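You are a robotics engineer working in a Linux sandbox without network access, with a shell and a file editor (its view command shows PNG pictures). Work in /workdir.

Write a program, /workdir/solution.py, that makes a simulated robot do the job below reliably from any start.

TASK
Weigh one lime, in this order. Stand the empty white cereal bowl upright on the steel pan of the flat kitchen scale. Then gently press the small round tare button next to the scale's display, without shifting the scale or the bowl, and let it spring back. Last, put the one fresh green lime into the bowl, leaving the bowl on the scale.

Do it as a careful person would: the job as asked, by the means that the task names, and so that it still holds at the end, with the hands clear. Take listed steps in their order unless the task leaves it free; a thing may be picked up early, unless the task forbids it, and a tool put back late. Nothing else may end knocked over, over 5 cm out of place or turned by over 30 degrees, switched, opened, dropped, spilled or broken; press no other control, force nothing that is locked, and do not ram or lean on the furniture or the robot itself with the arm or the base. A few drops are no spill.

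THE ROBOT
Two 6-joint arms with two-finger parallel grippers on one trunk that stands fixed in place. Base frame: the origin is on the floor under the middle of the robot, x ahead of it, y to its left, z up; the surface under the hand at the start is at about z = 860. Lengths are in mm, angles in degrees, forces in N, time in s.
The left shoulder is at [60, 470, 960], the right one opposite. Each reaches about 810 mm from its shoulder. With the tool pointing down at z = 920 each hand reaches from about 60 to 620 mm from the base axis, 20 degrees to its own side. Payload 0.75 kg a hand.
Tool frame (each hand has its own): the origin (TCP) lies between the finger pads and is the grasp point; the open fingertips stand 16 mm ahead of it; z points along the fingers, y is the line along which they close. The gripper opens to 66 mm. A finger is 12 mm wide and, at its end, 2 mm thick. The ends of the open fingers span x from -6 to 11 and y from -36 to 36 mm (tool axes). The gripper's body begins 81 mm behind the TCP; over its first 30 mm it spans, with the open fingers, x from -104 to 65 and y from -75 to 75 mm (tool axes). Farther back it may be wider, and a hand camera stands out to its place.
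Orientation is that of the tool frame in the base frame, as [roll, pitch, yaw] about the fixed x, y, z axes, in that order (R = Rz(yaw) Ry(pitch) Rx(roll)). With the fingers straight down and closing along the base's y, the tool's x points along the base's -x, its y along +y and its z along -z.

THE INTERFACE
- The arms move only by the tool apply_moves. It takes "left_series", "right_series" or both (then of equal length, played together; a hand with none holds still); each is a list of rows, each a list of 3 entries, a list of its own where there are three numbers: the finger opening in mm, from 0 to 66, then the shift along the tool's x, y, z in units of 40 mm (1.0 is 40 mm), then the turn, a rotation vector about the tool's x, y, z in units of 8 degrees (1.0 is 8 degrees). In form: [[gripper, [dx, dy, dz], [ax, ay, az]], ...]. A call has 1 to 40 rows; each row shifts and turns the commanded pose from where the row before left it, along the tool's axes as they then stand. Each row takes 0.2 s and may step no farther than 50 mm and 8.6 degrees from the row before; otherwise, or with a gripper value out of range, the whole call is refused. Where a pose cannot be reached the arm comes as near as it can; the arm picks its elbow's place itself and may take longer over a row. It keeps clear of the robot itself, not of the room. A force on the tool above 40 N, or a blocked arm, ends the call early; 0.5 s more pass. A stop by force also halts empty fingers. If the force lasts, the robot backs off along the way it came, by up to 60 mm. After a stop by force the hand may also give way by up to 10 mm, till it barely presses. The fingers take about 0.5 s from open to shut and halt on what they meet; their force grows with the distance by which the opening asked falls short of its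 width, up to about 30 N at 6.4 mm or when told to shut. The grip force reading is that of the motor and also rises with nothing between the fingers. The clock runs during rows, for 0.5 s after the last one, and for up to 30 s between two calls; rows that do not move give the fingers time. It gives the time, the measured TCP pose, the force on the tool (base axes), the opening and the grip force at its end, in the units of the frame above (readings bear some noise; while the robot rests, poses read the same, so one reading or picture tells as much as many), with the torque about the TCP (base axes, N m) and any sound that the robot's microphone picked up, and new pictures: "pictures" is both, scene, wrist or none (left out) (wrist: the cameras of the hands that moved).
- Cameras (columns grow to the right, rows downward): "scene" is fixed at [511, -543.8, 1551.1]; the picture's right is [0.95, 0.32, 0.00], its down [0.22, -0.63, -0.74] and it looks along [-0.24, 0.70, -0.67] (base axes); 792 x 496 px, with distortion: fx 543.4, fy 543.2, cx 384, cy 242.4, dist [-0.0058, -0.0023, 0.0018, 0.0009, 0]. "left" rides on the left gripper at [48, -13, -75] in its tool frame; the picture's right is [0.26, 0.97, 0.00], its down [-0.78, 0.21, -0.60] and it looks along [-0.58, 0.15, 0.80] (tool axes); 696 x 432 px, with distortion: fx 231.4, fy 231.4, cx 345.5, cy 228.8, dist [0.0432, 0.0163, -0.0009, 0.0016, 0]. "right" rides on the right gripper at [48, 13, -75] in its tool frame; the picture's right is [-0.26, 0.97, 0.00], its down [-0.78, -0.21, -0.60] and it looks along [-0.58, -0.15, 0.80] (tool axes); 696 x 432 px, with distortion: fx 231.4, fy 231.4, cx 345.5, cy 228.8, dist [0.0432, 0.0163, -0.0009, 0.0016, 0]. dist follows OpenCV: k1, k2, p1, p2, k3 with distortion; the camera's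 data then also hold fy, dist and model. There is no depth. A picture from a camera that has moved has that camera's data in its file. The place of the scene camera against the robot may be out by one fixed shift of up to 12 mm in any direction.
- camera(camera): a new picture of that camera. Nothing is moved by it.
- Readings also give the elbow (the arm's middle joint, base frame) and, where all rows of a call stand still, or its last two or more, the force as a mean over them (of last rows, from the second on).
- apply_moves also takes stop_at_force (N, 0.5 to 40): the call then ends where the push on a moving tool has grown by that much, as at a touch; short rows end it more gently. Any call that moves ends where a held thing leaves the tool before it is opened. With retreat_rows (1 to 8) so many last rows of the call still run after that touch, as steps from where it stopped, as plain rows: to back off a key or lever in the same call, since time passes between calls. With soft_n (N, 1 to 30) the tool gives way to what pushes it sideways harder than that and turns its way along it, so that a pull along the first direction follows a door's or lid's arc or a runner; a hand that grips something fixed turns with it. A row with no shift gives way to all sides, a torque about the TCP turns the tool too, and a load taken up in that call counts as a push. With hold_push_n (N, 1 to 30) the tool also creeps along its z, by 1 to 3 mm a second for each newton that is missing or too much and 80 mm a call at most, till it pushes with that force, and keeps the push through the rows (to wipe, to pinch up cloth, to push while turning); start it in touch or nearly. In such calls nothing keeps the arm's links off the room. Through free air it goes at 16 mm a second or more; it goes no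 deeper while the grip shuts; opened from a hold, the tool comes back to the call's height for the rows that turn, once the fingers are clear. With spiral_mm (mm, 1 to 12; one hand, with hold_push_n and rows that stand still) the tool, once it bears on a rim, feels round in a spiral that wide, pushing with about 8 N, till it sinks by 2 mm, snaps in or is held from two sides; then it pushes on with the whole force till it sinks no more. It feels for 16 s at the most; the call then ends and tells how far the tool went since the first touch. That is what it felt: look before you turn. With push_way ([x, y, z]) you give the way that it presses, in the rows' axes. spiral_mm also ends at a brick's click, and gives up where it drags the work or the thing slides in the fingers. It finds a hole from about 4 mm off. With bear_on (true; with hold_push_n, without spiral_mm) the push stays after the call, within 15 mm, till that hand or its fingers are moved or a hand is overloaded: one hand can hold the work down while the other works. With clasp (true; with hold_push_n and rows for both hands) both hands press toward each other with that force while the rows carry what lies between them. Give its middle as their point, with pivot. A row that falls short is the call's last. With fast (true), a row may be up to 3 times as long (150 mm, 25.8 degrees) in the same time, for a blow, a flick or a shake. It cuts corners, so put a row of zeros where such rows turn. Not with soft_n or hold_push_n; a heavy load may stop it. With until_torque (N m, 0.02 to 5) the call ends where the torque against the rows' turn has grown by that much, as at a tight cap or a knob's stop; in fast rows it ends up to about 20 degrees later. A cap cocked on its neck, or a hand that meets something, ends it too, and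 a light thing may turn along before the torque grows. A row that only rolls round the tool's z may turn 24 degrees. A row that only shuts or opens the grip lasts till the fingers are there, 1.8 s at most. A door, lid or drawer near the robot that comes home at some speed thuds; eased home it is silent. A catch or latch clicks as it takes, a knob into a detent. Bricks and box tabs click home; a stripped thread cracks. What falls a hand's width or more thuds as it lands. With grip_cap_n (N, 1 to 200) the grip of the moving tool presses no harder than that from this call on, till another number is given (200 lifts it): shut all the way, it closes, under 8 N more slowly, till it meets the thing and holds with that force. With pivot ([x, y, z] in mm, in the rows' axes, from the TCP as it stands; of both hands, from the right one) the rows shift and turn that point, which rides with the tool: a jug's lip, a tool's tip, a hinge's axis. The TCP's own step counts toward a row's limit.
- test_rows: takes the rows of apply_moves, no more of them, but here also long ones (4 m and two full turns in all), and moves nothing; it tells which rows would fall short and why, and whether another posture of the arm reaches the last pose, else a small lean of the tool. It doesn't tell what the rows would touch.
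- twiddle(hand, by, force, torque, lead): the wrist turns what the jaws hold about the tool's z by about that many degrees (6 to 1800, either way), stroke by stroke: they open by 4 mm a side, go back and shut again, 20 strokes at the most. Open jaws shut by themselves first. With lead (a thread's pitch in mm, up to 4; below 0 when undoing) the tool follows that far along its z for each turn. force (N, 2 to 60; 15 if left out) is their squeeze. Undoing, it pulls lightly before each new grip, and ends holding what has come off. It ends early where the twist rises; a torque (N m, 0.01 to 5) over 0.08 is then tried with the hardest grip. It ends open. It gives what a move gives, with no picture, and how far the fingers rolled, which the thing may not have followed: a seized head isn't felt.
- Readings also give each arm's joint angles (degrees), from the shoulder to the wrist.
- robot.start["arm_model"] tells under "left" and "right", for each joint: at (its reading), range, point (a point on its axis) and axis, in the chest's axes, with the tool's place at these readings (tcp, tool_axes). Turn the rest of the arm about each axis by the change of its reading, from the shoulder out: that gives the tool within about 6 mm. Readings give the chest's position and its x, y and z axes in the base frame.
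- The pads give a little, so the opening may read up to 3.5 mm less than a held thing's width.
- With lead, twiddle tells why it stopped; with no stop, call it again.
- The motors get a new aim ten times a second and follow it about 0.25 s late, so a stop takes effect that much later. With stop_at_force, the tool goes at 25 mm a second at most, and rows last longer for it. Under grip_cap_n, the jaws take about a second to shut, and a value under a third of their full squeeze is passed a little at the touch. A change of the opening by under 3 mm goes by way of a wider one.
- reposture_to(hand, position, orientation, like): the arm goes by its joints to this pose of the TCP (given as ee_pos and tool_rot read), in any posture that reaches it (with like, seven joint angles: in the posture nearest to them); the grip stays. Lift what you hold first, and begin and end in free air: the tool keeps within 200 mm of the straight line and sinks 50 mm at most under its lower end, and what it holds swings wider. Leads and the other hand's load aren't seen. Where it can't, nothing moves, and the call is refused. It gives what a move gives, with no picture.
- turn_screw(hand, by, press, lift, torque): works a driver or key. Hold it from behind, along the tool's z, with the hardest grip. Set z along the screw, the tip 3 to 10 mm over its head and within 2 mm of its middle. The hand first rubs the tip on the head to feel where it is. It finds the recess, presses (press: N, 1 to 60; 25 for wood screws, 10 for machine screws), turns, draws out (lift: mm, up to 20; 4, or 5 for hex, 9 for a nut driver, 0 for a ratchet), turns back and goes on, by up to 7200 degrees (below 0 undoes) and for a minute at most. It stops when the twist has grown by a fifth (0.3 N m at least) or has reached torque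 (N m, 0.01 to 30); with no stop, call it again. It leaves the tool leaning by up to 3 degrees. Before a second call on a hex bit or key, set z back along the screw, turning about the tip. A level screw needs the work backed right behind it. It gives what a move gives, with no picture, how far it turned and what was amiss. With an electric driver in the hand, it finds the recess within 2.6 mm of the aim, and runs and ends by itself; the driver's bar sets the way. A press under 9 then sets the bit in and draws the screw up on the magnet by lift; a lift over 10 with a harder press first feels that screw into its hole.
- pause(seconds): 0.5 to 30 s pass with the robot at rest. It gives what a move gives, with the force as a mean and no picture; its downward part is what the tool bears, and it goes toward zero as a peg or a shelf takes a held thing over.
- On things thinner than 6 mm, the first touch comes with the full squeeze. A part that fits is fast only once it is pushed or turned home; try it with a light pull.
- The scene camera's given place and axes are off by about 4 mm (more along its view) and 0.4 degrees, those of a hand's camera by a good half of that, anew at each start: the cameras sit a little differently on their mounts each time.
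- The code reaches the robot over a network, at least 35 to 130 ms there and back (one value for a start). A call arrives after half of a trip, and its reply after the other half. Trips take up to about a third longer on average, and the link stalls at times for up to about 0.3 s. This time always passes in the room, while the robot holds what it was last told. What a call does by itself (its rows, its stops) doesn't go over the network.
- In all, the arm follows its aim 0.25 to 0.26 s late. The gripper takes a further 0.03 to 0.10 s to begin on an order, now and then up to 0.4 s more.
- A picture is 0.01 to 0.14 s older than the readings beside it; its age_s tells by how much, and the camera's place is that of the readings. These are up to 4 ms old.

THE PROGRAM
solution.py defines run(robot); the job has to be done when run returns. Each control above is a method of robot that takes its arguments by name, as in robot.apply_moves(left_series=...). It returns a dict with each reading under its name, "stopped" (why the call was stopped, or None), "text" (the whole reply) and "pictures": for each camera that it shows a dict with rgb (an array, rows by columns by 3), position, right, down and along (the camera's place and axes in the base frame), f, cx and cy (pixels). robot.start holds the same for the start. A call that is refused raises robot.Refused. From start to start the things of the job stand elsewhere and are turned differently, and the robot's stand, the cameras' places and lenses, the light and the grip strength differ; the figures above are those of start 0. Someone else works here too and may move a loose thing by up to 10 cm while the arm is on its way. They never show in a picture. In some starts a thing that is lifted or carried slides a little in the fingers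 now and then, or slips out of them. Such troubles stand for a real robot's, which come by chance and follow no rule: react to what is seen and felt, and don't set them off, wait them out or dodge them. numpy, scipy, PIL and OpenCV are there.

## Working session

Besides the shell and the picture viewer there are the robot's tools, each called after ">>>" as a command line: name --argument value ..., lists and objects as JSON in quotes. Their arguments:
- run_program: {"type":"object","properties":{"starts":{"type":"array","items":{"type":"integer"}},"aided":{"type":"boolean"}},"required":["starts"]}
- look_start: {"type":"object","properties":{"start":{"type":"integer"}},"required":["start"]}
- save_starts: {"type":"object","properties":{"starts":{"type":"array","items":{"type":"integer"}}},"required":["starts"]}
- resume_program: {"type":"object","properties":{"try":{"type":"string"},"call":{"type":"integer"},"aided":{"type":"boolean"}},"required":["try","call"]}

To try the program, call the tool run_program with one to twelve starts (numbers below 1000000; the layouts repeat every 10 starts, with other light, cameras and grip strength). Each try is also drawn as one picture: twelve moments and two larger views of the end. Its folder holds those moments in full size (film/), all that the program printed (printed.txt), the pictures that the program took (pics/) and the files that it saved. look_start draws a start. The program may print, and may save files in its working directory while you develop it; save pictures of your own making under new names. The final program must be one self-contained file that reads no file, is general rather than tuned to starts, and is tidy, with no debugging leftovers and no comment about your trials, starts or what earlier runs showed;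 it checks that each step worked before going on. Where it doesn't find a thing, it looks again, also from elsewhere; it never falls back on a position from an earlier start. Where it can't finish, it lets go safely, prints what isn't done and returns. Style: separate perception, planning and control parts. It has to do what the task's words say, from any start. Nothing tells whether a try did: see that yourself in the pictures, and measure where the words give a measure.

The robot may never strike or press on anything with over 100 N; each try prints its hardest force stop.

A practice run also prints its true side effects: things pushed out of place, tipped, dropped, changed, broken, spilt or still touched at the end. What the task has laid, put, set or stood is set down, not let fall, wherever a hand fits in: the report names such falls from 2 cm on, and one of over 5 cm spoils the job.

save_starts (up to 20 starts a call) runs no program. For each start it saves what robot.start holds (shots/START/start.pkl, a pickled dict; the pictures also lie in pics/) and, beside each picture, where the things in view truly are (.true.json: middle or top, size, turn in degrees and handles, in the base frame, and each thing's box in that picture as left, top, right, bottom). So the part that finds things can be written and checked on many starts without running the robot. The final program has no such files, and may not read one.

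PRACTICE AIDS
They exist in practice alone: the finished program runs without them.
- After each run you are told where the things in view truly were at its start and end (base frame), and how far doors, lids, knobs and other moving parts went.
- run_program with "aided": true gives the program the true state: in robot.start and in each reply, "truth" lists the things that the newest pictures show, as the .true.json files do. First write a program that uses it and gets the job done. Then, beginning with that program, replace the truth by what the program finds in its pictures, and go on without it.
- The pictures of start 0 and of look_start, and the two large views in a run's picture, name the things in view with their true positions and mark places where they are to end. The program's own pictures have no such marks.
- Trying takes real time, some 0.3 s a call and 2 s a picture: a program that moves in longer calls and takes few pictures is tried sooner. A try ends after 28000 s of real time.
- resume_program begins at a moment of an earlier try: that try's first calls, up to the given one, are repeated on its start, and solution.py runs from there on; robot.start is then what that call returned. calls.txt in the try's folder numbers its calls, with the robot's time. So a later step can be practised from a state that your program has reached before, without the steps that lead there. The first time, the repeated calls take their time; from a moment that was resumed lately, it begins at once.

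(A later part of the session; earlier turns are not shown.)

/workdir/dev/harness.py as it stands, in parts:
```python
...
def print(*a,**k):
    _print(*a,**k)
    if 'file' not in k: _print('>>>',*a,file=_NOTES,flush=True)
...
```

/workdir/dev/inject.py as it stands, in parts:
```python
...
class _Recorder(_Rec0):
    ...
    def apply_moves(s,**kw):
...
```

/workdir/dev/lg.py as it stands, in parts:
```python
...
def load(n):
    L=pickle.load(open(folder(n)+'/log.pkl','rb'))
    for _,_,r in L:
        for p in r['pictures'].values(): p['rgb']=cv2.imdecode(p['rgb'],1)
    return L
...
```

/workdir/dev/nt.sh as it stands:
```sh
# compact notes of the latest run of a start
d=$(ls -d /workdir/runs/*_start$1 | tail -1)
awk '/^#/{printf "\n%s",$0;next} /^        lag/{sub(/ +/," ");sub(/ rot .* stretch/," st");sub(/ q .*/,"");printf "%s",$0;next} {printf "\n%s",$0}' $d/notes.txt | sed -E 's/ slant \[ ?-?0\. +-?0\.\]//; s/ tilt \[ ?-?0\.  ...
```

>>> run_program --starts '[96,97,98,99,100,101,102,103,104,105,106,107]' --aided true

```text
start 96: the program ran to its end; ended at 155 s after 80 calls; force stops 0; side effects: none; picture: runs/019_start96/film.png
truly, at the start (base frame, mm): cereal bowl middle [440.0, 180.0, 894.0], turned -90.0 degrees; kitchen scale pan top [498.0, -20.0, 878.0], turned -90.0 degrees; kitchen scale tare button middle [394.0, -75.0, 879.0], slid to -0.0 (shut 0.0, open 2.0); lime middle [381.0, -233.0, 883.0], turned -155.0 degrees; kitchen scale middle [480.0, -20.0, 869.0], turned -90.0 degrees; measuring jug middle [560.0, 350.0, 932.0], turned -120.0 degrees; teaspoon middle [530.0, -160.0, 867.0], turned -5.0 degrees; mug middle [550.0, -270.0, 907.0], turned -130.0 degrees; mug middle [510.0, -390.0, 907.0],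 turned -160.0 degrees
truly, at the end (base frame, mm): cereal bowl middle [497.0, -20.0, 912.0], turned -96.0 degrees; kitchen scale pan top [498.0, -20.0, 878.0], turned -90.0 degrees; kitchen scale tare button middle [394.0, -75.0, 879.0], slid to -0.0 (shut 0.0, open 2.0); lime middle [504.0, -11.0, 909.0], turned 58.0 degrees
truly, parts that move: kitchen scale tare button slides from 0 (shut) to 2 (open) mm: -0 at the start, -0 to 2 on the way, -0 at the end; kettle switch turns from 0 (shut) to 14 (open) degrees: 0 at the start, 0 to 0 on the way, 0 at the end
CASE ('bowl', 4)
Setback: the left hand lost what it held.
Done: the bowl is on the scale, tared, with the lime in it.

start 97: the program ran to its end; ended at 146 s after 77 calls; force stops 0; side effects: none; picture: runs/019_start97/film.png
truly, at the start (base frame, mm): cereal bowl middle [440.0, 180.0, 894.0], turned -90.0 degrees; kitchen scale pan top [498.0, -20.0, 878.0], turned -90.0 degrees; kitchen scale tare button middle [394.0, -75.0, 879.0], slid to -0.0 (shut 0.0, open 2.0); lime middle [295.0, -225.0, 883.0], turned -6.0 degrees; kitchen scale middle [480.0, -20.0, 869.0], turned -90.0 degrees; teaspoon middle [530.0, -160.0, 867.0], turned -5.0 degrees; mug middle [550.0, -270.0, 907.0], turned -130.0 degrees; measuring jug middle [560.0, 350.0, 932.0], turned -120.0 degrees; mug middle [510.0, -390.0, 907.0], turned -160.0 degrees
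truly, at the end (base frame, mm): cereal bowl middle [497.0, -23.0, 912.0], turned -99.0 degrees; kitchen scale pan top [498.0, -20.0, 878.0], turned -90.0 degrees; kitchen scale tare button middle [394.0, -75.0, 879.0], slid to -0.0 (shut 0.0, open 2.0); lime middle [505.0, -19.0, 909.0], turned 37.0 degrees
truly, parts that move: kitchen scale tare button slides from 0 (shut) to 2 (open) mm: -0 at the start, -0 to 2 on the way, -0 at the end
CASE ('bowl', 7)
Setback: the left hand lost what it held.
Done: the bowl is on the scale, tared, with the lime in it.

start 98: the program ran to its end; ended at 182 s after 105 calls; force stops 0; side effects: none; picture: runs/019_start98/film.png
truly, at the start (base frame, mm): cereal bowl middle [490.0, 230.0, 894.0], turned -90.0 degrees; kitchen scale pan top [548.0, 30.0, 878.0], turned -90.0 degrees; kitchen scale tare button middle [444.0, -25.0, 879.0], slid to -0.0 (shut 0.0, open 2.0); lime middle [302.0, -168.0, 883.0], turned 123.0 degrees; kitchen scale middle [530.0, 30.0, 869.0], turned -90.0 degrees; teaspoon middle [580.0, -110.0, 867.0], turned -5.0 degrees; mug middle [600.0, -220.0, 907.0], turned -130.0 degrees
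truly, at the end (base frame, mm): cereal bowl middle [544.0, 23.0, 912.0], turned -115.0 degrees; kitchen scale tare button middle [444.0, -25.0, 879.0], slid to -0.0 (shut 0.0, open 2.0); lime middle [554.0, 38.0, 910.0], turned -115.0 degrees
truly, parts that move: kitchen scale tare button slides from 0 (shut) to 2 (open) mm: -0 at the start, -0 to 2 on the way, -0 at the end
CASE ('bowl', 10)
Setback: the left hand lost what it held.
Setback: the bowl slid in the fingers.
Done: the bowl is on the scale, tared, with the lime in it.

start 99: the program ran to its end; ended at 147 s after 82 calls; force stops 0; side effects: none; picture: runs/019_start99/film.png
truly, at the start (base frame, mm): cereal bowl middle [440.0, 180.0, 894.0], turned -90.0 degrees; kitchen scale pan top [498.0, -20.0, 878.0], turned -90.0 degrees; kitchen scale tare button middle [394.0, -75.0, 879.0], slid to -0.0 (shut 0.0, open 2.0); lime middle [283.0, -53.0, 883.0], turned -172.0 degrees; kitchen scale middle [480.0, -20.0, 869.0], turned -90.0 degrees; measuring jug middle [560.0, 350.0, 932.0], turned -120.0 degrees; teaspoon middle [530.0, -160.0, 867.0], turned -5.0 degrees; mug middle [550.0, -270.0, 907.0], turned -130.0 degrees
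truly, at the end (base frame, mm): cereal bowl middle [497.0, -22.0, 912.0], turned -98.0 degrees; kitchen scale tare button middle [394.0, -75.0, 879.0], slid to -0.0 (shut 0.0, open 2.0); lime middle [503.0, -10.0, 909.0], turned -137.0 degrees
truly, parts that move: kitchen scale tare button slides from 0 (shut) to 2 (open) mm: -0 at the start, -0 to 2 on the way, -0 at the end
CASE ('bowl', 12)
Setback: the left hand lost what it held.
Done: the bowl is on the scale, tared, with the lime in it.

start 100: the program ran to its end; ended at 285 s after 118 calls; force stops 0; side effects: none; picture: runs/019_start100/film.png
truly, at the start (base frame, mm): cereal bowl middle [490.0, 230.0, 894.0], turned -90.0 degrees; kitchen scale pan top [548.0, 30.0, 878.0], turned -90.0 degrees; kitchen scale tare button middle [444.0, -25.0, 879.0], slid to -0.0 (shut 0.0, open 2.0); lime middle [423.0, -167.0, 883.0], turned -149.0 degrees; kitchen scale middle [530.0, 30.0, 869.0], turned -90.0 degrees; teaspoon middle [580.0, -110.0, 867.0], turned -5.0 degrees; mug middle [600.0, -220.0, 907.0], turned -130.0 degrees; measuring jug middle [610.0, 400.0, 932.0], turned -120.0 degrees
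truly, at the end (base frame, mm): cereal bowl middle [552.0, 15.0, 912.0], turned -109.0 degrees; kitchen scale pan top [549.0, 24.0, 878.0], turned -89.0 degrees; kitchen scale tare button middle [446.0, -33.0, 879.0], slid to -0.0 (shut 0.0, open 2.0); lime middle [570.0, 28.0, 912.0], turned 48.0 degrees
truly, parts that move: kitchen scale tare button slides from 0 (shut) to 2 (open) mm: -0 at the start, -0 to 2 on the way, -0 at the end; kettle switch turns from 0 (shut) to 14 (open) degrees: 0 at the start, 0 to 0 on the way, 0 at the end
CASE ('bowl', 15)
Setback: the left hand lost what it held.
Setback: the left hand's camera lost sight of its goal.
Setback: the bowl slid in the fingers.
Done: the bowl is on the scale, tared, with the lime in it.

start 101: the program ran to its end; ended at 137 s after 77 calls; force stops 0; side effects: lime broken; picture: runs/019_start101/film.png
truly, at the start (base frame, mm): cereal bowl middle [440.0, 180.0, 894.0], turned -90.0 degrees; kitchen scale pan top [498.0, -20.0, 878.0], turned -90.0 degrees; kitchen scale tare button middle [394.0, -75.0, 879.0], slid to -0.0 (shut 0.0, open 2.0); lime middle [294.0, -253.0, 883.0], turned 163.0 degrees; kitchen scale middle [480.0, -20.0, 869.0], turned -90.0 degrees; teaspoon middle [530.0, -160.0, 867.0], turned -5.0 degrees; mug middle [550.0, -270.0, 907.0], turned -130.0 degrees; mug middle [510.0, -390.0, 907.0], turned -160.0 degrees; measuring jug middle [560.0, 350.0, 932.0], turned -120.0 degrees
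truly, at the end (base frame, mm): cereal bowl middle [500.0, -23.0, 912.0], turned -101.0 degrees; kitchen scale pan top [498.0, -20.0, 878.0], turned -90.0 degrees; kitchen scale tare button middle [394.0, -75.0, 879.0], slid to -0.0 (shut 0.0, open 2.0); lime middle [512.0, -11.0, 910.0], turned -137.0 degrees; mug middle [510.0, -390.0, 907.0], turned -160.0 degrees
truly, parts that move: kitchen scale tare button slides from 0 (shut) to 2 (open) mm: -0 at the start, -0 to 2 on the way, -0 at the end
CASE ('lime', 3)
Setback: the right hand lost what it held.
Done: the bowl is on the scale, tared, with the lime in it.

start 102: the program ran to its end; ended at 147 s after 77 calls; force stops 0; side effects: none; picture: runs/019_start102/film.png
truly, at the start (base frame, mm): cereal bowl middle [440.0, 180.0, 894.0], turned -90.0 degrees; kitchen scale pan top [498.0, -20.0, 878.0], turned -90.0 degrees; kitchen scale tare button middle [394.0, -75.0, 879.0], slid to -0.0 (shut 0.0, open 2.0); lime middle [406.0, -253.0, 883.0], turned -101.0 degrees; kitchen scale middle [480.0, -20.0, 869.0], turned -90.0 degrees; teaspoon middle [530.0, -160.0, 867.0], turned -5.0 degrees; mug middle [550.0, -270.0, 907.0], turned -130.0 degrees; measuring jug middle [560.0, 350.0, 932.0], turned -120.0 degrees; mug middle [510.0, -390.0, 907.0], turned -160.0 degrees
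truly, at the end (base frame, mm): cereal bowl middle [499.0, -26.0, 912.0], turned -101.0 degrees; kitchen scale tare button middle [394.0, -75.0, 879.0], slid to -0.0 (shut 0.0, open 2.0); lime middle [499.0, -9.0, 907.0], turned 37.0 degrees; mug middle [510.0, -390.0, 907.0], turned -160.0 degrees
truly, parts that move: kitchen scale tare button slides from 0 (shut) to 2 (open) mm: -0 at the start, -0 to 2 on the way, -0 at the end; kettle switch turns from 0 (shut) to 14 (open) degrees: 0 at the start, 0 to 0 on the way, 0 at the end
CASE ('lime', 8)
Setback: the right hand lost what it held.
Done: the bowl is on the scale, tared, with the lime in it.

start 103: the program ran to its end; ended at 153 s after 80 calls; force stops 0; side effects: none; picture: runs/019_start103/film.png
truly, at the start (base frame, mm): cereal bowl middle [490.0, 230.0, 894.0], turned -90.0 degrees; kitchen scale pan top [548.0, 30.0, 878.0], turned -90.0 degrees; kitchen scale tare button middle [444.0, -25.0, 879.0], slid to -0.0 (shut 0.0, open 2.0); lime middle [282.0, -59.0, 883.0], turned 122.0 degrees; kitchen scale middle [530.0, 30.0, 869.0], turned -90.0 degrees; teaspoon middle [580.0, -110.0, 867.0], turned -5.0 degrees; mug middle [600.0, -220.0, 907.0], turned -130.0 degrees; measuring jug middle [610.0, 400.0, 932.0], turned -120.0 degrees
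truly, at the end (base frame, mm): cereal bowl middle [547.0, 31.0, 912.0], turned -112.0 degrees; kitchen scale tare button middle [444.0, -25.0, 879.0], slid to -0.0 (shut 0.0, open 2.0); lime middle [557.0, 17.0, 910.0], turned 147.0 degrees
truly, parts that move: kitchen scale tare button slides from 0 (shut) to 2 (open) mm: -0 at the start, -0 to 2 on the way, -0 at the end
CASE ('lime', 13)
Setback: the left hand lost what it held.
Done: the bowl is on the scale, tared, with the lime in it.

start 104: the program ran to its end; ended at 155 s after 79 calls; force stops 0; side effects: none; picture: runs/019_start104/film.png
truly, at the start (base frame, mm): cereal bowl middle [440.0, 180.0, 894.0], turned -90.0 degrees; kitchen scale pan top [498.0, -20.0, 878.0], turned -90.0 degrees; kitchen scale tare button middle [394.0, -75.0, 879.0], slid to -0.0 (shut 0.0, open 2.0); lime middle [431.0, -272.0, 883.0], turned 146.0 degrees; kitchen scale middle [480.0, -20.0, 869.0], turned -90.0 degrees; teaspoon middle [530.0, -160.0, 867.0], turned -5.0 degrees; mug middle [550.0, -270.0, 907.0], turned -130.0 degrees; measuring jug middle [560.0, 350.0, 932.0], turned -120.0 degrees; mug middle [510.0, -390.0, 907.0], turned -160.0 degrees
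truly, at the end (base frame, mm): cereal bowl middle [503.0, -27.0, 912.0], turned -100.0 degrees; kitchen scale pan top [498.0, -20.0, 878.0], turned -90.0 degrees; kitchen scale tare button middle [394.0, -75.0, 879.0], slid to -0.0 (shut 0.0, open 2.0); lime middle [513.0, -14.0, 909.0], turned 78.0 degrees
truly, parts that move: kitchen scale tare button slides from 0 (shut) to 2 (open) mm: -0 at the start, -0 to 2 on the way, -0 at the end
CASE ('lime', 17)
Setback: the right hand lost what it held.
Done: the bowl is on the scale, tared, with the lime in it.

start 105: the program ran to its end; ended at 125 s after 68 calls; force stops 0; side effects: none; picture: runs/019_start105/film.png
truly, at the start (base frame, mm): cereal bowl middle [490.0, 180.0, 894.0], turned -90.0 degrees; kitchen scale pan top [548.0, -20.0, 878.0], turned -90.0 degrees; kitchen scale tare button middle [444.0, -75.0, 879.0], slid to -0.0 (shut 0.0, open 2.0); lime middle [340.0, -230.0, 883.0], turned -170.0 degrees; kitchen scale middle [530.0, -20.0, 869.0], turned -90.0 degrees; teaspoon middle [580.0, -160.0, 867.0], turned -5.0 degrees; mug middle [600.0, -270.0, 907.0], turned -130.0 degrees
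truly, at the end (base frame, mm): cereal bowl middle [547.0, -23.0, 912.0], turned -101.0 degrees; kitchen scale pan top [548.0, -20.0, 878.0], turned -90.0 degrees; kitchen scale tare button middle [444.0, -75.0, 879.0], slid to -0.0 (shut 0.0, open 2.0); lime middle [560.0, -15.0, 909.0], turned -141.0 degrees
truly, parts that move: kitchen scale tare button slides from 0 (shut) to 2 (open) mm: -0 at the start, -0 to 2 on the way, -0 at the end
CASE ('movelime', (70, 70))
Done: the bowl is on the scale, tared, with the lime in it.

start 106: the program ran to its end; ended at 135 s after 69 calls; force stops 0; side effects: none; picture: runs/019_start106/film.png
truly, at the start (base frame, mm): cereal bowl middle [440.0, 180.0, 894.0], turned -90.0 degrees; kitchen scale pan top [498.0, -20.0, 878.0], turned -90.0 degrees; kitchen scale tare button middle [394.0, -75.0, 879.0], slid to -0.0 (shut 0.0, open 2.0); lime middle [381.0, -233.0, 883.0], turned -155.0 degrees; kitchen scale middle [480.0, -20.0, 869.0], turned -90.0 degrees; teaspoon middle [530.0, -160.0, 867.0], turned -5.0 degrees; mug middle [550.0, -270.0, 907.0], turned -130.0 degrees; measuring jug middle [560.0, 350.0, 932.0], turned -120.0 degrees; mug middle [510.0, -390.0, 907.0], turned -160.0 degrees
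truly, at the end (base frame, mm): cereal bowl middle [496.0, -19.0, 912.0], turned -110.0 degrees; kitchen scale pan top [498.0, -20.0, 878.0], turned -90.0 degrees; kitchen scale tare button middle [394.0, -75.0, 879.0], slid to -0.0 (shut 0.0, open 2.0); lime middle [506.0, -7.0, 909.0], turned 57.0 degrees
truly, parts that move: kitchen scale tare button slides from 0 (shut) to 2 (open) mm: -0 at the start, -0 to 2 on the way, -0 at the end; kettle switch turns from 0 (shut) to 14 (open) degrees: 0 at the start, 0 to 0 on the way, 0 at the end
CASE ('movelime', (-90, -40))
Done: the bowl is on the scale, tared, with the lime in it.

start 107: the program ran to its end; ended at 134 s after 69 calls; force stops 0; side effects: none; picture: runs/019_start107/film.png
truly, at the start (base frame, mm): cereal bowl middle [440.0, 180.0, 894.0], turned -90.0 degrees; kitchen scale pan top [498.0, -20.0, 878.0], turned -90.0 degrees; kitchen scale tare button middle [394.0, -75.0, 879.0], slid to -0.0 (shut 0.0, open 2.0); lime middle [295.0, -225.0, 883.0], turned -6.0 degrees; kitchen scale middle [480.0, -20.0, 869.0], turned -90.0 degrees; measuring jug middle [560.0, 350.0, 932.0], turned -120.0 degrees; teaspoon middle [530.0, -160.0, 867.0], turned -5.0 degrees; mug middle [550.0, -270.0, 907.0], turned -130.0 degrees; mug middle [510.0, -390.0, 907.0], turned -160.0 degrees
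truly, at the end (base frame, mm): cereal bowl middle [500.0, -24.0, 912.0], turned -100.0 degrees; kitchen scale pan top [498.0, -20.0, 878.0], turned -90.0 degrees; kitchen scale tare button middle [394.0, -75.0, 879.0], slid to -0.0 (shut 0.0, open 2.0); lime middle [510.0, -18.0, 909.0], turned 43.0 degrees
truly, parts that move: kitchen scale tare button slides from 0 (shut) to 2 (open) mm: -0 at the start, -0 to 2 on the way, -0 at the end
CASE ('movescale', (-60, -70))
Setback: the scale was moved.
Done: the bowl is on the scale, tared, with the lime in it.
```

```bash
cd /workdir/dev && sh nt.sh 101 | sed -n '/reads_zero/,$p' | head -70; python - <<'EOF'
import pickle
L=pickle.load(open('/workdir/runs/019_start101/log.pkl','rb'))
for i,(n,kw,r) in enumerate(L):
    for t in r.get('truth',[]):
        if t['name']=='lime' and i>48: print(i,t)
EOF
```

```text
 reads_zero: True
#48 t83.0 r n2 [390.8, -73.9, 1002.9] F[0.2, 2.1, -7.7] w0.0/25.5 lag [ -0.4 -0.7 -27.1] st 500
#49 t86.1 r n13 [153.1, -231.1, 1115.0] F[4.6, 10.5, 5.9] w66.0/0.1 lag [ 3.1 3.9 -5. ] st 433
#50 t86.9 r n0 [151.8, -231.8, 1114.2] F[3.9, 9.3, 6.5] w66.0/0.1 {'hand': 'right', 'position': [150.0, -235.0, 1120.0], 'orientation': [-177.6503564047913, 2.2034641664403836, -64.95480714954458], 'like': [69.0, -20.0, 
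#51 tNone {'camera': 'scene'} ['scene'] 
 track_scale: [488.2 -20.9 885.6] yaw -0.4 sup 0.98 seen 0.83 (0.4s)
 find_scale_and_bowl: [488.2 -20.9 885.6] yaw -0.4 sup 0.98 seen 0.83 (1.0s)
 find_scale_and_bowl: [508.5 -22.4 953.6] yaw 0.0 sup 0.96 seen 1.00 (1.0s)
 find_lime: [ 300.3 -252.5 891.4] yaw -11.9 sup 0.80 seen 1.00 (0.2s)
#52 t91.2 r n10 [269.0, -259.6, 1026.6] F[-1.8, 0.3, 5.9] w66.0/0.1 ['right'] lag [-0.9 -0.7 0.7] st 369
 track_lime: [ 287.2 -243.8 891.3] yaw -23.8 tilt [ 3. -1.2] sup 0.98 seen 1.00 (0.2s)
#53 t93.5 r n5 [275.7, -251.0, 972.1] F[0.1, -0.5, 5.7] w66.0/0.1 ['right'] lag [-0.8 -0.4 0.5] st 341
 track_lime: [ 289.1 -245.6 890.4] yaw -25.4 tilt [ 3. -1.2] sup 0.98 seen 1.00 (0.2s)
#54 t95.5 r n4 [279.5, -248.6, 941.7] F[-0.6, 1.4, 7.1] w66.0/0.0 ['right'] lag [-1.9 0.6 0.6] st 327
 track_lime: [ 290.3 -246.2 889.6] yaw -26.4 tilt [ 3. -1.2] sup 0.97 seen 1.00 (0.2s)
#55 t97.6 r n4 [287.7, -245.6, 895.6] F[0.2, 1.7, 6.4] w66.0/0.0 lag [-1.2 0.5 0.4] st 311
#56 t98.9 r n3 [288.6, -245.7, 894.5] F[-3.3, -3.2, 5.6] w41.0/30.1 lag [-0.3 0.4 -0.7] st 311
 plan_lime_release: [494.5 -14.8 927. ] yaw 216.3 lean 22
#57 t100.9 r n6 [285.8, -246.4, 946.0] F[2.3, 1.8, -9.2] w66.0/0.1 
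#58 t102.5 r n3 [285.1, -246.2, 947.0] F[1.7, 2.3, -7.0] w0.0/23.7 
>>> Setback: the right hand lost what it held.
#59 t104.2 r n6 [278.5, -253.6, 1027.6] F[1.6, 1.9, -8.0] w0.0/23.1 lag [-1.3 -0.4 -2.4] st 385
#60 t106.2 r n7 [150.3, -236.1, 1117.0] F[1.1, 1.8, -7.5] w66.0/0.2 lag [ 0.3 -1.1 -3. ] st 433
#61 t107.0 r n0 [149.4, -236.2, 1117.3] F[-4.1, -6.7, -8.1] w66.0/0.0 {'hand': 'right', 'position': [150.0, -235.0, 1120.0], 'orientation': [-177.6503564047913, 2.2034641664403836, -64.95480714954458], 'like': [69.7, -21
#62 tNone {'camera': 'scene'} ['scene'] 
 track_scale: [488.2 -20.9 885.6] yaw -0.4 sup 0.98 seen 0.83 (0.3s)
 find_scale_and_bowl: [488.2 -20.9 885.6] yaw -0.4 sup 0.98 seen 0.83 (0.8s)
 find_scale_and_bowl: [509. -22.8 953.6] yaw -0.0 sup 0.95 seen 1.00 (0.8s)
 find_lime: [ 297.8 -254.1 891.2] yaw -23.2 sup 0.90 seen 1.00 (0.2s)
#63 t110.9 r n9 [266.6, -261.2, 1026.4] F[-1.0, -0.2, 5.2] w66.0/0.0 ['right'] lag [-1. -1.2 0.4] st 367
 track_lime: [ 284.8 -245.5 889.3] yaw 152.8 tilt [ 3. -1.2] sup 0.90 seen 1.00 (0.1s)
#64 t112.9 r n5 [274.5, -253.8, 969.4] F[1.1, 0.4, 7.1] w66.0/0.1 ['right'] lag [ 0.4 -1.7 -0.3] st 338
 track_lime: [ 286.9 -246.3 888.2] yaw -27.3 tilt [ 3. -1.2] sup 0.87 seen 1.00 (0.2s)
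#65 t114.9 r n4 [278.8, -250.2, 938.6] F[-0.9, 1.3, 6.3] w66.0/0.1 ['right'] lag [-0.4 -0.3 -0.3] st 324
 track_lime: [ 287.8 -247.2 887.9] yaw -28.6 tilt [ 3. -1.2] sup 0.80 seen 1.00 (0.2s)
#66 t116.9 r n4 [284.3, -246.0, 895.2] F[1.5, 0.3, 6.5] w66.0/0.0 lag [-0.7 0. 0.9] st 309
#67 t118.3 r n3 [284.1, -246.2, 893.9] F[-3.8, -3.4, 2.8] w40.0/30.8 lag [-0.9 -0.2 -0.4] st 309
 plan_lime_release: [495. -15.2 927. ] yaw 216.2 lean 22
#68 t122.2 r n17 [390.1, -125.0, 1019.9] F[1.3, 0.8, -7.6] w40.0/31.3 lag [ 0.4 -1.3 -24.1] st 495
 plan_lime_release: [495. -15.2 927. ] yaw 216.2 lean 22
#69 t124.2 r n7 [461.4, -41.7, 1019.9] F[-0.6, -2.2, 2.5] w40.0/31.1 ['right'] lag [-0.4 -2.2 -9.1] st 564
 track_bowl: [495.9 -15.9 951. ] yaw 0.0 tilt [ 2.9 -1.2] sup 0.92 seen 0.44 (0.3s)
 plan_lime_release: [496. -14.5 924.4] yaw 216.2 lean 22
#70 t126.0 r n4 [471.5, -30.8, 985.8] F[0.8, 2.1, 5.3] w40.0/30.7 ['right'] lag [-2.7 -0.3 -5.4] st 563
 track_bowl: [496.8 -16.9 951.3] yaw 0.0 tilt [ 2.8 -1.1] sup 0.98 seen 0.38 (0.2s)
 plan_lime_release: [496.9 -15.6 924.7] yaw 216.0 lean 22
#71 t127.6 r n4 [480.7, -28.1, 954.2] F[-14.2, -15.0, -1.8] w40.0/31.0 ['right'] lag [-3.5 -3.3 -9.5] st 564
 track_bowl: [498.1 -17.7 951. ] yaw 0.0 tilt [ 2.9 -1. ] sup 1.00 seen 0.34 (0.2s)
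 plan_lime_release: [498.2 -16.3 924.5] yaw 215.9 lean 22
#72 t129.3 r n4 [497.6, -15.3, 923.8] F[-17.9, -17.9, -2.4] w40.0/31.2 lag [ -4.1 -2.3 -10.1] st 575
#73 t130.6 r n3 [498.9, -14.2, 924.1] F[2.4, 3.2, 3.6] w54.1/0.1 lag [-2.8 -1.2 -9.8] st 575
#74 t132.6 r n7 [482.1, -30.8, 994.3] F[3.5, 3.3, -6.9] w54.1/0.0 lag [ 2. 0.3 -35.7] st 582
#75 t136.4 r n16 [152.0, -231.6, 1114.2] F[5.0, 9.5, 5.4] w65.6/0.0 lag [ 2. 3.4 -5.8] st 433
#76 t137.2 r n0 [151.1, -232.2, 1114.6] F[2.6, 7.4, 2.2] w65.6/0.0 {'hand': 'right', 'position': [150.0, -235.0, 1120.0], 'orientation': [-177.87715738266618, 2.214397487267488, -64.95896783048374], 'like': [68.9, -19.9,
#77 tNone {'camera': 'scene'} ['scene'] 
 track_scale: [488.2 -20.9 885.6] yaw -0.4 sup 0.97 seen 0.83 (0.2s)
 find_scale_and_bowl: [488.2 -20.9 885.6] yaw -0.4 sup 0.97 seen 0.83 (0.7s)
 find_scale_and_bowl: [508.8 -22.4 953.6] yaw -0.0 sup 0.97 seen 1.00 (0.7s)
 find_lime: [518.5 -13.8 916.3] yaw 36.7 sup 1.00 seen 1.00 (0.1s)
>>> Done: the bowl is on the scale, tared, with the lime in it.
49 {'name': 'lime', 'centre': [294.0, -253.0, 883.0], 'size': [59.0, 48.0, 46.0], 'yaw': 163.0, 'tilt': 0, 'foot_top_z': [860.0, 906.0]}
50 {'name': 'lime', 'centre': [294.0, -253.0, 883.0], 'size': [59.0, 48.0, 46.0], 'yaw': 163.0, 'tilt': 0, 'foot_top_z': [860.0, 906.0]}
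51 {'name': 'lime', 'centre': [294.0, -253.0, 883.0], 'size': [59.0, 48.0, 46.0], 'yaw': 163.0, 'tilt': 0, 'foot_top_z': [860.0, 906.0]}
52 {'name': 'lime', 'centre': [294.0, -253.0, 883.0], 'size': [59.0, 48.0, 46.0], 'yaw': 163.0, 'tilt': 0, 'foot_top_z': [860.0, 906.0]}
53 {'name': 'lime', 'centre': [294.0, -253.0, 883.0], 'size': [59.0, 48.0, 46.0], 'yaw': 163.0, 'tilt': 0, 'foot_top_z': [860.0, 906.0]}
54 {'name': 'lime', 'centre': [294.0, -253.0, 883.0], 'size': [59.0, 48.0, 46.0], 'yaw': 163.0, 'tilt': 0, 'foot_top_z': [860.0, 906.0]}
55 {'name': 'lime', 'centre': [294.0, -253.0, 883.0], 'size': [59.0, 48.0, 46.0], 'yaw': 163.0, 'tilt': 0, 'foot_top_z': [860.0, 906.0]}
56 {'name': 'lime', 'centre': [295.0, -251.0, 883.0], 'size': [59.0, 48.0, 46.0], 'yaw': 163.0, 'tilt': 1, 'foot_top_z': [859.0, 907.0]}
57 {'name': 'lime', 'centre': [292.0, -254.0, 883.0], 'size': [59.0, 48.0, 46.0], 'yaw': 162.0, 'tilt': 0, 'foot_top_z': [860.0, 907.0]}
58 {'name': 'lime', 'centre': [292.0, -254.0, 883.0], 'size': [59.0, 48.0, 46.0], 'yaw': 162.0, 'tilt': 0, 'foot_top_z': [860.0, 907.0]}
59 {'name': 'lime', 'centre': [292.0, -254.0, 883.0], 'size': [59.0, 48.0, 46.0], 'yaw': 162.0, 'tilt': 0, 'foot_top_z': [860.0, 907.0]}
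60 {'name': 'lime', 'centre': [292.0, -254.0, 883.0], 'size': [59.0, 48.0, 46.0], 'yaw': 162.0, 'tilt': 0, 'foot_top_z': [860.0, 907.0]}
61 {'name': 'lime', 'centre': [292.0, -254.0, 883.0], 'size': [59.0, 48.0, 46.0], 'yaw': 162.0, 'tilt': 0, 'foot_top_z': [860.0, 907.0]}
62 {'name': 'lime', 'centre': [292.0, -254.0, 883.0], 'size': [59.0, 48.0, 46.0], 'yaw': 162.0, 'tilt': 0, 'foot_top_z': [860.0, 907.0]}
63 {'name': 'lime', 'centre': [292.0, -254.0, 883.0], 'size': [59.0, 48.0, 46.0], 'yaw': 162.0, 'tilt': 0, 'foot_top_z': [860.0, 907.0]}
64 {'name': 'lime', 'centre': [292.0, -254.0, 883.0], 'size': [59.0, 48.0, 46.0], 'yaw': 162.0, 'tilt': 0, 'foot_top_z': [860.0, 907.0]}
65 {'name': 'lime', 'centre': [292.0, -254.0, 883.0], 'size': [59.0, 48.0, 46.0], 'yaw': 162.0, 'tilt': 0, 'foot_top_z': [860.0, 907.0]}
66 {'name': 'lime', 'centre': [292.0, -254.0, 883.0], 'size': [59.0, 48.0, 46.0], 'yaw': 162.0, 'tilt': 0, 'foot_top_z': [860.0, 907.0]}
67 {'name': 'lime', 'centre': [293.0, -253.0, 883.0], 'size': [59.0, 48.0, 46.0], 'yaw': 161.0, 'tilt': 1, 'foot_top_z': [859.0, 907.0]}
68 {'name': 'lime', 'centre': [399.0, -126.0, 1009.0], 'size': [59.0, 48.0, 46.0], 'yaw': -137.0, 'tilt': 13, 'foot_top_z': [978.0, 1040.0]}
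69 {'name': 'lime', 'centre': [470.0, -41.0, 1009.0], 'size': [59.0, 48.0, 46.0], 'yaw': -136.0, 'tilt': 20, 'foot_top_z': [975.0, 1043.0]}
70 {'name': 'lime', 'centre': [479.0, -30.0, 975.0], 'size': [59.0, 48.0, 46.0], 'yaw': -136.0, 'tilt': 20, 'foot_top_z': [941.0, 1010.0]}
71 {'name': 'lime', 'centre': [489.0, -27.0, 944.0], 'size': [59.0, 48.0, 46.0], 'yaw': -136.0, 'tilt': 19, 'foot_top_z': [909.0, 978.0]}
72 {'name': 'lime', 'centre': [505.0, -14.0, 913.0], 'size': [59.0, 48.0, 46.0], 'yaw': -137.0, 'tilt': 19, 'foot_top_z': [879.0, 947.0]}
73 {'name': 'lime', 'centre': [512.0, -11.0, 910.0], 'size': [59.0, 48.0, 46.0], 'yaw': -137.0, 'tilt': 4, 'foot_top_z': [884.0, 935.0]}
74 {'name': 'lime', 'centre': [512.0, -11.0, 910.0], 'size': [59.0, 48.0, 46.0], 'yaw': -137.0, 'tilt': 4, 'foot_top_z': [884.0, 935.0]}
75 {'name': 'lime', 'centre': [512.0, -11.0, 910.0], 'size': [59.0, 48.0, 46.0], 'yaw': -137.0, 'tilt': 4, 'foot_top_z': [884.0, 935.0]}
76 {'name': 'lime', 'centre': [512.0, -11.0, 910.0], 'size': [59.0, 48.0, 46.0], 'yaw': -137.0, 'tilt': 4, 'foot_top_z': [884.0, 935.0]}
77 {'name': 'lime', 'centre': [512.0, -11.0, 910.0], 'size': [59.0, 48.0, 46.0], 'yaw': -137.0, 'tilt': 4, 'foot_top_z': [884.0, 935.0]}
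```

View /workdir/runs/019_start101/film.png

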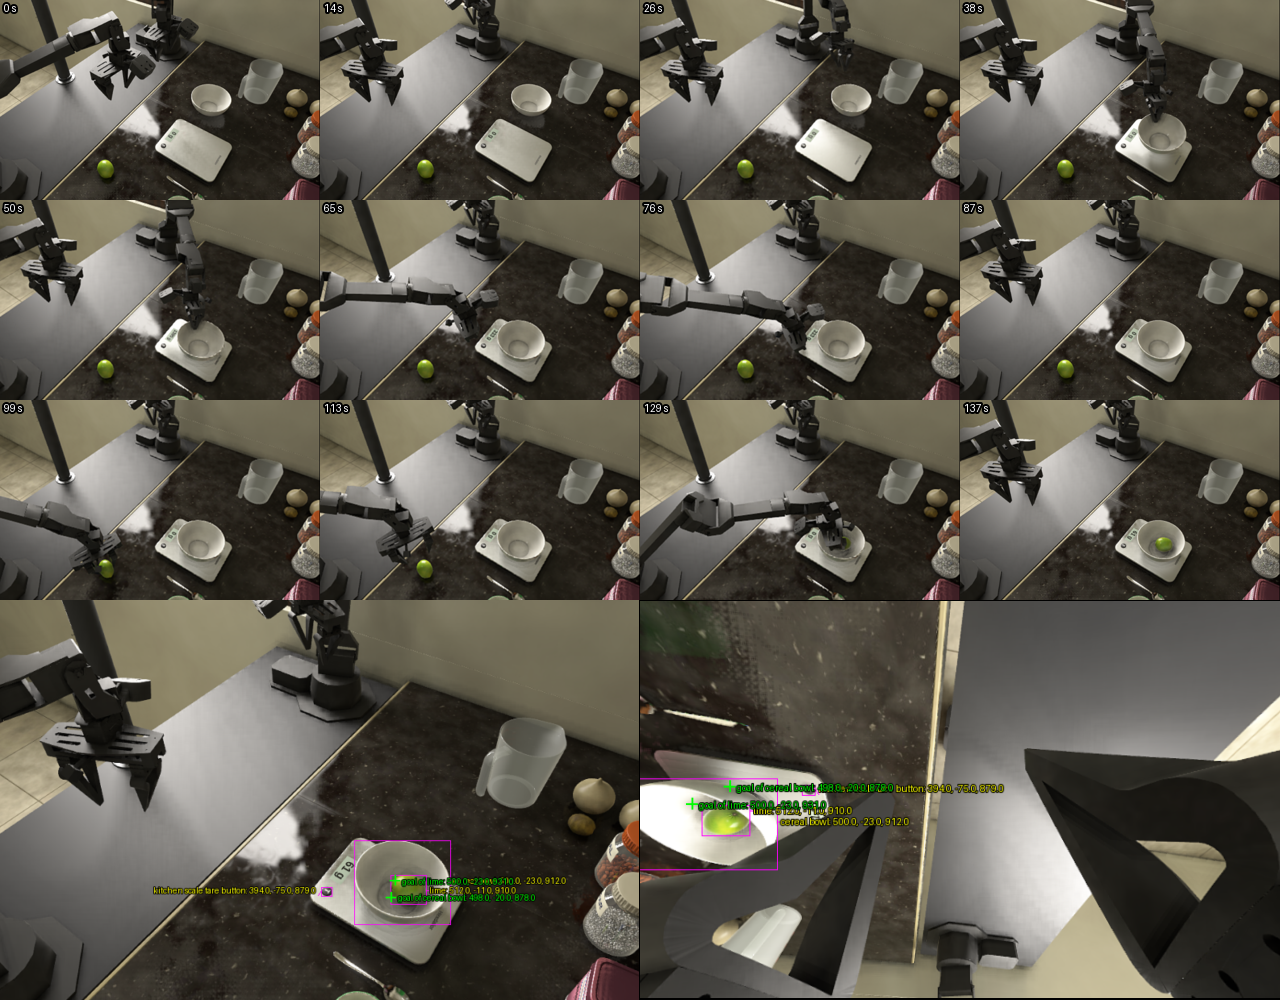

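```bash
cd /workdir && sed -n 54,75p runs/019_start101/calls.txt | cut -c1-150; printf 'def run(robot):\n    pass\n' > solution.py; for d in runs/01[2-9]_start*; do grep -h " n3 .* w[345][0-9]\.[0-9]/[1-4][0-9]\." $d/notes.txt | head -1 | sed -E "s/.* w([0-9.]+)\/([0-9.]+).*/\1 \2 $(basename $d)/"; done | sort -n | awk '{printf "%s; ",$0} END{print ""}'
```

```text
54 95.5 s apply_moves
55 97.6 s apply_moves
56 98.9 s apply_moves
57 100.9 s apply_moves
58 102.5 s apply_moves
59 104.2 s apply_moves
60 106.2 s apply_moves
61 107.0 s reposture_to
62 107.1 s camera
63 110.9 s apply_moves
64 112.9 s apply_moves
65 114.9 s apply_moves
66 116.9 s apply_moves
67 118.3 s apply_moves
68 122.2 s apply_moves
69 124.2 s apply_moves
70 126.0 s apply_moves
71 127.6 s apply_moves
72 129.3 s apply_moves
73 130.6 s apply_moves
74 132.6 s apply_moves
75 136.4 s apply_moves
40.8 29.1 013_start41; 41.0 30.0 016_start64; 41.0 30.1 019_start101; 41.0 30.5 015_start54; 41.0 30.5 015_start58; 41.0 31.4 012_start5; 41.1 29.7 012_start31; 41.1 30.2 019_start104; 41.1 31.7 013_start38; 41.3 31.0 017_start79; 41.4 26.6 016_start57; 41.4 30.9 012_start9; 41.6 26.7 015_start57; 41.6 30.7 017_start78; 41.7 30.0 014_start38; 41.7 30.2 012_start18; 41.7 30.2 013_start18; 41.7 32.4 018_start92; 41.8 28.7 018_start94; 41.8 29.9 012_start28; 41.8 30.2 014_start49; 41.8 31.0 019_start105; 41.8 31.5 018_start95; 41.9 28.1 013_start34; 41.9 29.1 018_start88; 41.9 31.7 017_start82; 42.0 27.4 014_start44; 42.0 27.4 015_start61; 42.0 30.2 019_start99; 42.0 32.1 016_start66; 42.0 32.8 014_start47; 42.1 31.3 014_start46; 42.1 31.4 013_start43; 42.1 32.1 016_start73; 42.2 28.7 014_start48; 42.2 29.6 017_start75; 42.2 32.1 014_start52; 42.2 32.4 019_start106; 42.3 26.6 014_start51; 42.3 31.2 018_start93; 42.3 31.6 013_start42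; 42.3 31.7 019_start102; 42.3 31.8 014_start43; 42.4 30.9 017_start76; 42.5 27.2 018_start84; 42.5 28.4 013_start39; 42.5 30.1 015_start63; 42.5 30.7 015_start62; 42.5 32.6 013_start37; 42.6 30.6 012_start13; 42.6 30.6 017_start83; 42.7 25.4 018_start91; 42.7 29.8 013_start35; 42.8 30.2 019_start103; 42.8 32.2 016_start17; 42.8 32.6 015_start47; 42.8 33.1 019_start97; 42.9 26.2 019_start98; 42.9 27.4 015_start59; 42.9 32.2 018_start87; 42.9 33.0 016_start67; 43.0 23.4 016_start72; 43.0 23.8 012_start32; 43.0 25.2 016_start69; 43.0 25.8 017_start57; 43.0 29.1 019_start96; 43.0 32.4 019_start107; 43.1 22.5 016_start65; 43.2 23.0 016_start71; 43.2 23.8 017_start81; 43.2 25.4 015_start56; 43.2 26.0 012_start29; 43.2 28.1 015_start53; 43.2 32.3 017_start17; 43.3 23.4 012_start24; 43.3 24.7 013_start33; 43.3 28.1 018_start86; 43.4 21.4 014_start45; 43.4 21.7 016_start68; 43.4 21.8 012_start27; 43.4 24.0 018_start90; 43.5 22.8 015_start55; 43.5 22.9 017_start77; 43.5 28.0 013_start36; 43.6 18.9 017_start74; 43.6 19.5 018_start85; 43.6 26.3 012_start26; 43.7 19.2 012_start30; 43.7 19.3 018_start89; 43.8 25.5 019_start100; 44.1 32.5 016_start70; 44.4 31.8 014_start50; 45.0 24.8 014_start40; 45.1 26.4 015_start60; 45.3 21.5 017_start80; 
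```

>>> resume_program --try "runs/019_start101" --call 56 --aided true

```text
start 101: the program ran to its end; ended at 99 s after 0 calls; force stops 0; side effects: lime is still touched; picture: runs/020_start101/film.png
truly, at the start (base frame, mm): cereal bowl middle [440.0, 180.0, 894.0], turned -90.0 degrees; kitchen scale pan top [498.0, -20.0, 878.0], turned -90.0 degrees; kitchen scale tare button middle [394.0, -75.0, 879.0], slid to -0.0 (shut 0.0, open 2.0); lime middle [294.0, -253.0, 883.0], turned 163.0 degrees; kitchen scale middle [480.0, -20.0, 869.0], turned -90.0 degrees; teaspoon middle [530.0, -160.0, 867.0], turned -5.0 degrees; mug middle [550.0, -270.0, 907.0], turned -130.0 degrees; mug middle [510.0, -390.0, 907.0], turned -160.0 degrees; measuring jug middle [560.0, 350.0, 932.0], turned -120.0 degrees
truly, at the end (base frame, mm): cereal bowl middle [500.0, -24.0, 912.0], turned -101.0 degrees; kitchen scale pan top [498.0, -20.0, 878.0], turned -90.0 degrees; kitchen scale tare button middle [394.0, -75.0, 879.0], slid to -0.0 (shut 0.0, open 2.0); lime middle [295.0, -252.0, 883.0], turned 163.0 degrees; mug middle [550.0, -270.0, 907.0], turned -130.0 degrees; teaspoon middle [530.0, -160.0, 867.0], turned -5.0 degrees; kitchen scale middle [480.0, -20.0, 869.0], turned -90.0 degrees
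truly, parts that move: kitchen scale tare button slides from 0 (shut) to 2 (open) mm: -0 at the start, -0 to 2 on the way, -0 at the end; kettle switch turns from 0 (shut) to 14 (open) degrees: 0 at the start, 0 to 0 on the way, 0 at the end
```

>>> resume_program --try "runs/019_start101" --call 66 --aided true

```text
start 101: the program ran to its end; ended at 117 s after 0 calls; force stops 0; side effects: lime was let fall 2 cm into its place; picture: runs/021_start101/film.png
truly, at the start (base frame, mm): cereal bowl middle [440.0, 180.0, 894.0], turned -90.0 degrees; kitchen scale pan top [498.0, -20.0, 878.0], turned -90.0 degrees; kitchen scale tare button middle [394.0, -75.0, 879.0], slid to -0.0 (shut 0.0, open 2.0); lime middle [294.0, -253.0, 883.0], turned 163.0 degrees; kitchen scale middle [480.0, -20.0, 869.0], turned -90.0 degrees; teaspoon middle [530.0, -160.0, 867.0], turned -5.0 degrees; mug middle [550.0, -270.0, 907.0], turned -130.0 degrees; mug middle [510.0, -390.0, 907.0], turned -160.0 degrees; measuring jug middle [560.0, 350.0, 932.0], turned -120.0 degrees
truly, at the end (base frame, mm): cereal bowl middle [500.0, -24.0, 912.0], turned -101.0 degrees; kitchen scale pan top [498.0, -20.0, 878.0], turned -90.0 degrees; kitchen scale tare button middle [394.0, -75.0, 879.0], slid to -0.0 (shut 0.0, open 2.0); lime middle [292.0, -254.0, 883.0], turned 163.0 degrees; mug middle [510.0, -390.0, 907.0], turned -160.0 degrees; mug middle [550.0, -270.0, 907.0], turned -130.0 degrees; teaspoon middle [530.0, -160.0, 867.0], turned -5.0 degrees; kitchen scale middle [480.0, -20.0, 869.0], turned -90.0 degrees
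truly, parts that move: kitchen scale tare button slides from 0 (shut) to 2 (open) mm: -0 at the start, -0 to -0 on the way, -0 at the end
```

>>> resume_program --try "runs/019_start101" --call 67 --aided true

```text
start 101: the program ran to its end; ended at 119 s after 0 calls; force stops 0; side effects: lime broken; lime is still touched; picture: runs/022_start101/film.png
truly, at the start (base frame, mm): cereal bowl middle [440.0, 180.0, 894.0], turned -90.0 degrees; kitchen scale pan top [498.0, -20.0, 878.0], turned -90.0 degrees; kitchen scale tare button middle [394.0, -75.0, 879.0], slid to -0.0 (shut 0.0, open 2.0); lime middle [294.0, -253.0, 883.0], turned 163.0 degrees; kitchen scale middle [480.0, -20.0, 869.0], turned -90.0 degrees; teaspoon middle [530.0, -160.0, 867.0], turned -5.0 degrees; mug middle [550.0, -270.0, 907.0], turned -130.0 degrees; mug middle [510.0, -390.0, 907.0], turned -160.0 degrees; measuring jug middle [560.0, 350.0, 932.0], turned -120.0 degrees
truly, at the end (base frame, mm): cereal bowl middle [500.0, -24.0, 912.0], turned -101.0 degrees; kitchen scale pan top [498.0, -20.0, 878.0], turned -90.0 degrees; kitchen scale tare button middle [394.0, -75.0, 879.0], slid to -0.0 (shut 0.0, open 2.0); lime middle [293.0, -253.0, 883.0], turned 162.0 degrees; mug middle [510.0, -390.0, 907.0], turned -160.0 degrees; mug middle [550.0, -270.0, 907.0], turned -130.0 degrees; teaspoon middle [530.0, -160.0, 867.0], turned -5.0 degrees; kitchen scale middle [480.0, -20.0, 869.0], turned -90.0 degrees
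truly, parts that move: kitchen scale tare button slides from 0 (shut) to 2 (open) mm: -0 at the start, -0 to -0 on the way, -0 at the end
```

>>> resume_program --try "runs/019_start101" --call 72 --aided true

```text
start 101: the program ran to its end; ended at 130 s after 0 calls; force stops 0; side effects: lime broken; lime is still touched; picture: runs/023_start101/film.png
truly, at the start (base frame, mm): cereal bowl middle [440.0, 180.0, 894.0], turned -90.0 degrees; kitchen scale pan top [498.0, -20.0, 878.0], turned -90.0 degrees; kitchen scale tare button middle [394.0, -75.0, 879.0], slid to -0.0 (shut 0.0, open 2.0); lime middle [294.0, -253.0, 883.0], turned 163.0 degrees; kitchen scale middle [480.0, -20.0, 869.0], turned -90.0 degrees; teaspoon middle [530.0, -160.0, 867.0], turned -5.0 degrees; mug middle [550.0, -270.0, 907.0], turned -130.0 degrees; mug middle [510.0, -390.0, 907.0], turned -160.0 degrees; measuring jug middle [560.0, 350.0, 932.0], turned -120.0 degrees
truly, at the end (base frame, mm): cereal bowl middle [500.0, -24.0, 912.0], turned -101.0 degrees; kitchen scale tare button middle [394.0, -75.0, 879.0], slid to -0.0 (shut 0.0, open 2.0); lime middle [505.0, -14.0, 913.0], turned -136.0 degrees; kitchen scale middle [480.0, -20.0, 869.0], turned -90.0 degrees; teaspoon middle [530.0, -160.0, 867.0], turned -5.0 degrees; mug middle [550.0, -270.0, 907.0], turned -130.0 degrees; tea tin middle [820.0, -40.0, 916.0], turned -85.0 degrees; lid middle [820.0, -40.0, 967.0], turned -85.0 degrees; sugar jar middle [810.0, 130.0, 919.0], turned -90.0 degrees; sugar jar lid middle [810.0, 130.0, 974.0], turned -90.0 degrees; teapot middle [770.0, -260.0, 919.0], turned -75.0 degrees; mug middle [510.0, -390.0, 907.0], turned -160.0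 degrees; measuring jug middle [560.0, 350.0, 932.0], turned -120.0 degrees; dhal jar middle [800.0, 250.0, 919.0], turned -90.0 degrees; dhal jar lid middle [800.0, 250.0, 974.0], turned -90.0 degrees; shrivelled lime middle [710.0, 330.0, 877.0]
truly, parts that move: kitchen scale tare button slides from 0 (shut) to 2 (open) mm: -0 at the start, -0 to -0 on the way, -0 at the end
```

```bash
cd /workdir && cat > solution.py <<'EOF'
def run(robot):
    z=[0,0,0]
    def show(tag,r): print(tag,r['t'],r['right_gripper_width'],r['right_grasp_force'],r['right_ee_pos'],r['stopped'],[t['centre'] for t in r.get('truth',[]) if t['name']=='lime'])
    show('cap12',robot.apply_moves(right_series=[[0,z,z]]*3,grip_cap_n=12,pictures='none'))
    show('hold',robot.apply_moves(right_series=[[0,z,z]]*3,pictures='none'))
    show('lift',robot.apply_moves(right_series=[[0,[0,0,-0.5],z]]*4,pictures='none'))
    show('turn',robot.apply_moves(right_series=[[0,z,[0,0,0.8]]]*8+[[0,z,[0,0,-0.8]]]*8,pictures='none'))
    show('down',robot.apply_moves(right_series=[[0,[0,0,0.5],z]]*4,pictures='none'))
    show('open',robot.apply_moves(right_series=[[54,z,z]]*3,pictures='none'))
    show('open',robot.apply_moves(right_series=[[66,z,z]]*3,pictures='none'))
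    for k in range(4):
        show('again',robot.apply_moves(right_series=[[0,z,z]]*3,grip_cap_n=12,pictures='none'))
        show('open',robot.apply_moves(right_series=[[66,z,z]]*3,pictures='none'))
EOF
```

```text
(no output)
```

>>> resume_program --try "runs/019_start101" --call 66 --aided true

```text
start 101: the program ran to its end; ended at 146 s after 15 calls; force stops 0; side effects: none; picture: runs/024_start101/film.png
truly, at the start (base frame, mm): cereal bowl middle [440.0, 180.0, 894.0], turned -90.0 degrees; kitchen scale pan top [498.0, -20.0, 878.0], turned -90.0 degrees; kitchen scale tare button middle [394.0, -75.0, 879.0], slid to -0.0 (shut 0.0, open 2.0); lime middle [294.0, -253.0, 883.0], turned 163.0 degrees; kitchen scale middle [480.0, -20.0, 869.0], turned -90.0 degrees; teaspoon middle [530.0, -160.0, 867.0], turned -5.0 degrees; mug middle [550.0, -270.0, 907.0], turned -130.0 degrees; mug middle [510.0, -390.0, 907.0], turned -160.0 degrees; measuring jug middle [560.0, 350.0, 932.0], turned -120.0 degrees
truly, at the end (base frame, mm): cereal bowl middle [500.0, -24.0, 912.0], turned -101.0 degrees; kitchen scale pan top [498.0, -20.0, 878.0], turned -90.0 degrees; kitchen scale tare button middle [394.0, -75.0, 879.0], slid to -0.0 (shut 0.0, open 2.0); lime middle [293.0, -256.0, 883.0], turned 163.0 degrees; mug middle [510.0, -390.0, 907.0], turned -160.0 degrees; mug middle [550.0, -270.0, 907.0], turned -130.0 degrees; teaspoon middle [530.0, -160.0, 867.0], turned -5.0 degrees; kitchen scale middle [480.0, -20.0, 869.0], turned -90.0 degrees
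truly, parts that move: kitchen scale tare button slides from 0 (shut) to 2 (open) mm: -0 at the start, -0 to -0 on the way, -0 at the end
cap12 119.4 42.5 9.5 [284.1, -246.5, 893.0] None [[292.0, -253.0, 883.0]]
hold 120.6 42.5 10.1 [284.1, -246.5, 892.9] None [[292.0, -253.0, 883.0]]
lift 122.0 42.5 10.0 [271.8, -259.4, 960.3] None [[281.0, -267.0, 951.0]]
turn 125.7 42.5 9.5 [273.1, -260.4, 962.5] None [[283.0, -268.0, 953.0]]
down 127.1 42.5 9.7 [284.6, -248.6, 895.9] None [[293.0, -255.0, 886.0]]
open 128.4 54.7 0.1 [284.2, -247.8, 893.4] None [[293.0, -255.0, 883.0]]
open 130.0 65.9 0.1 [283.8, -247.8, 893.1] None [[293.0, -255.0, 883.0]]
again 133.0 42.6 10.1 [284.1, -248.3, 892.9] None [[293.0, -255.0, 883.0]]
open 134.3 65.3 0.1 [283.7, -248.1, 892.7] None [[293.0, -255.0, 883.0]]
again 136.9 42.5 9.6 [283.7, -248.2, 892.5] None [[293.0, -256.0, 883.0]]
open 138.2 65.3 0.1 [283.7, -248.2, 892.4] None [[293.0, -256.0, 883.0]]
again 141.0 43.0 9.5 [283.6, -248.2, 892.1] None [[293.0, -256.0, 883.0]]
open 142.4 65.3 0.0 [283.6, -248.3, 892.1] None [[293.0, -256.0, 883.0]]
again 144.9 42.8 9.5 [283.5, -248.2, 892.0] None [[293.0, -256.0, 883.0]]
open 146.3 65.5 0.0 [283.5, -248.3, 892.0] None [[293.0, -256.0, 883.0]]
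```

```bash
cd /workdir && sed -i 's/grip_cap_n=12/grip_cap_n=24/g' solution.py
```

```text
(no output)
```

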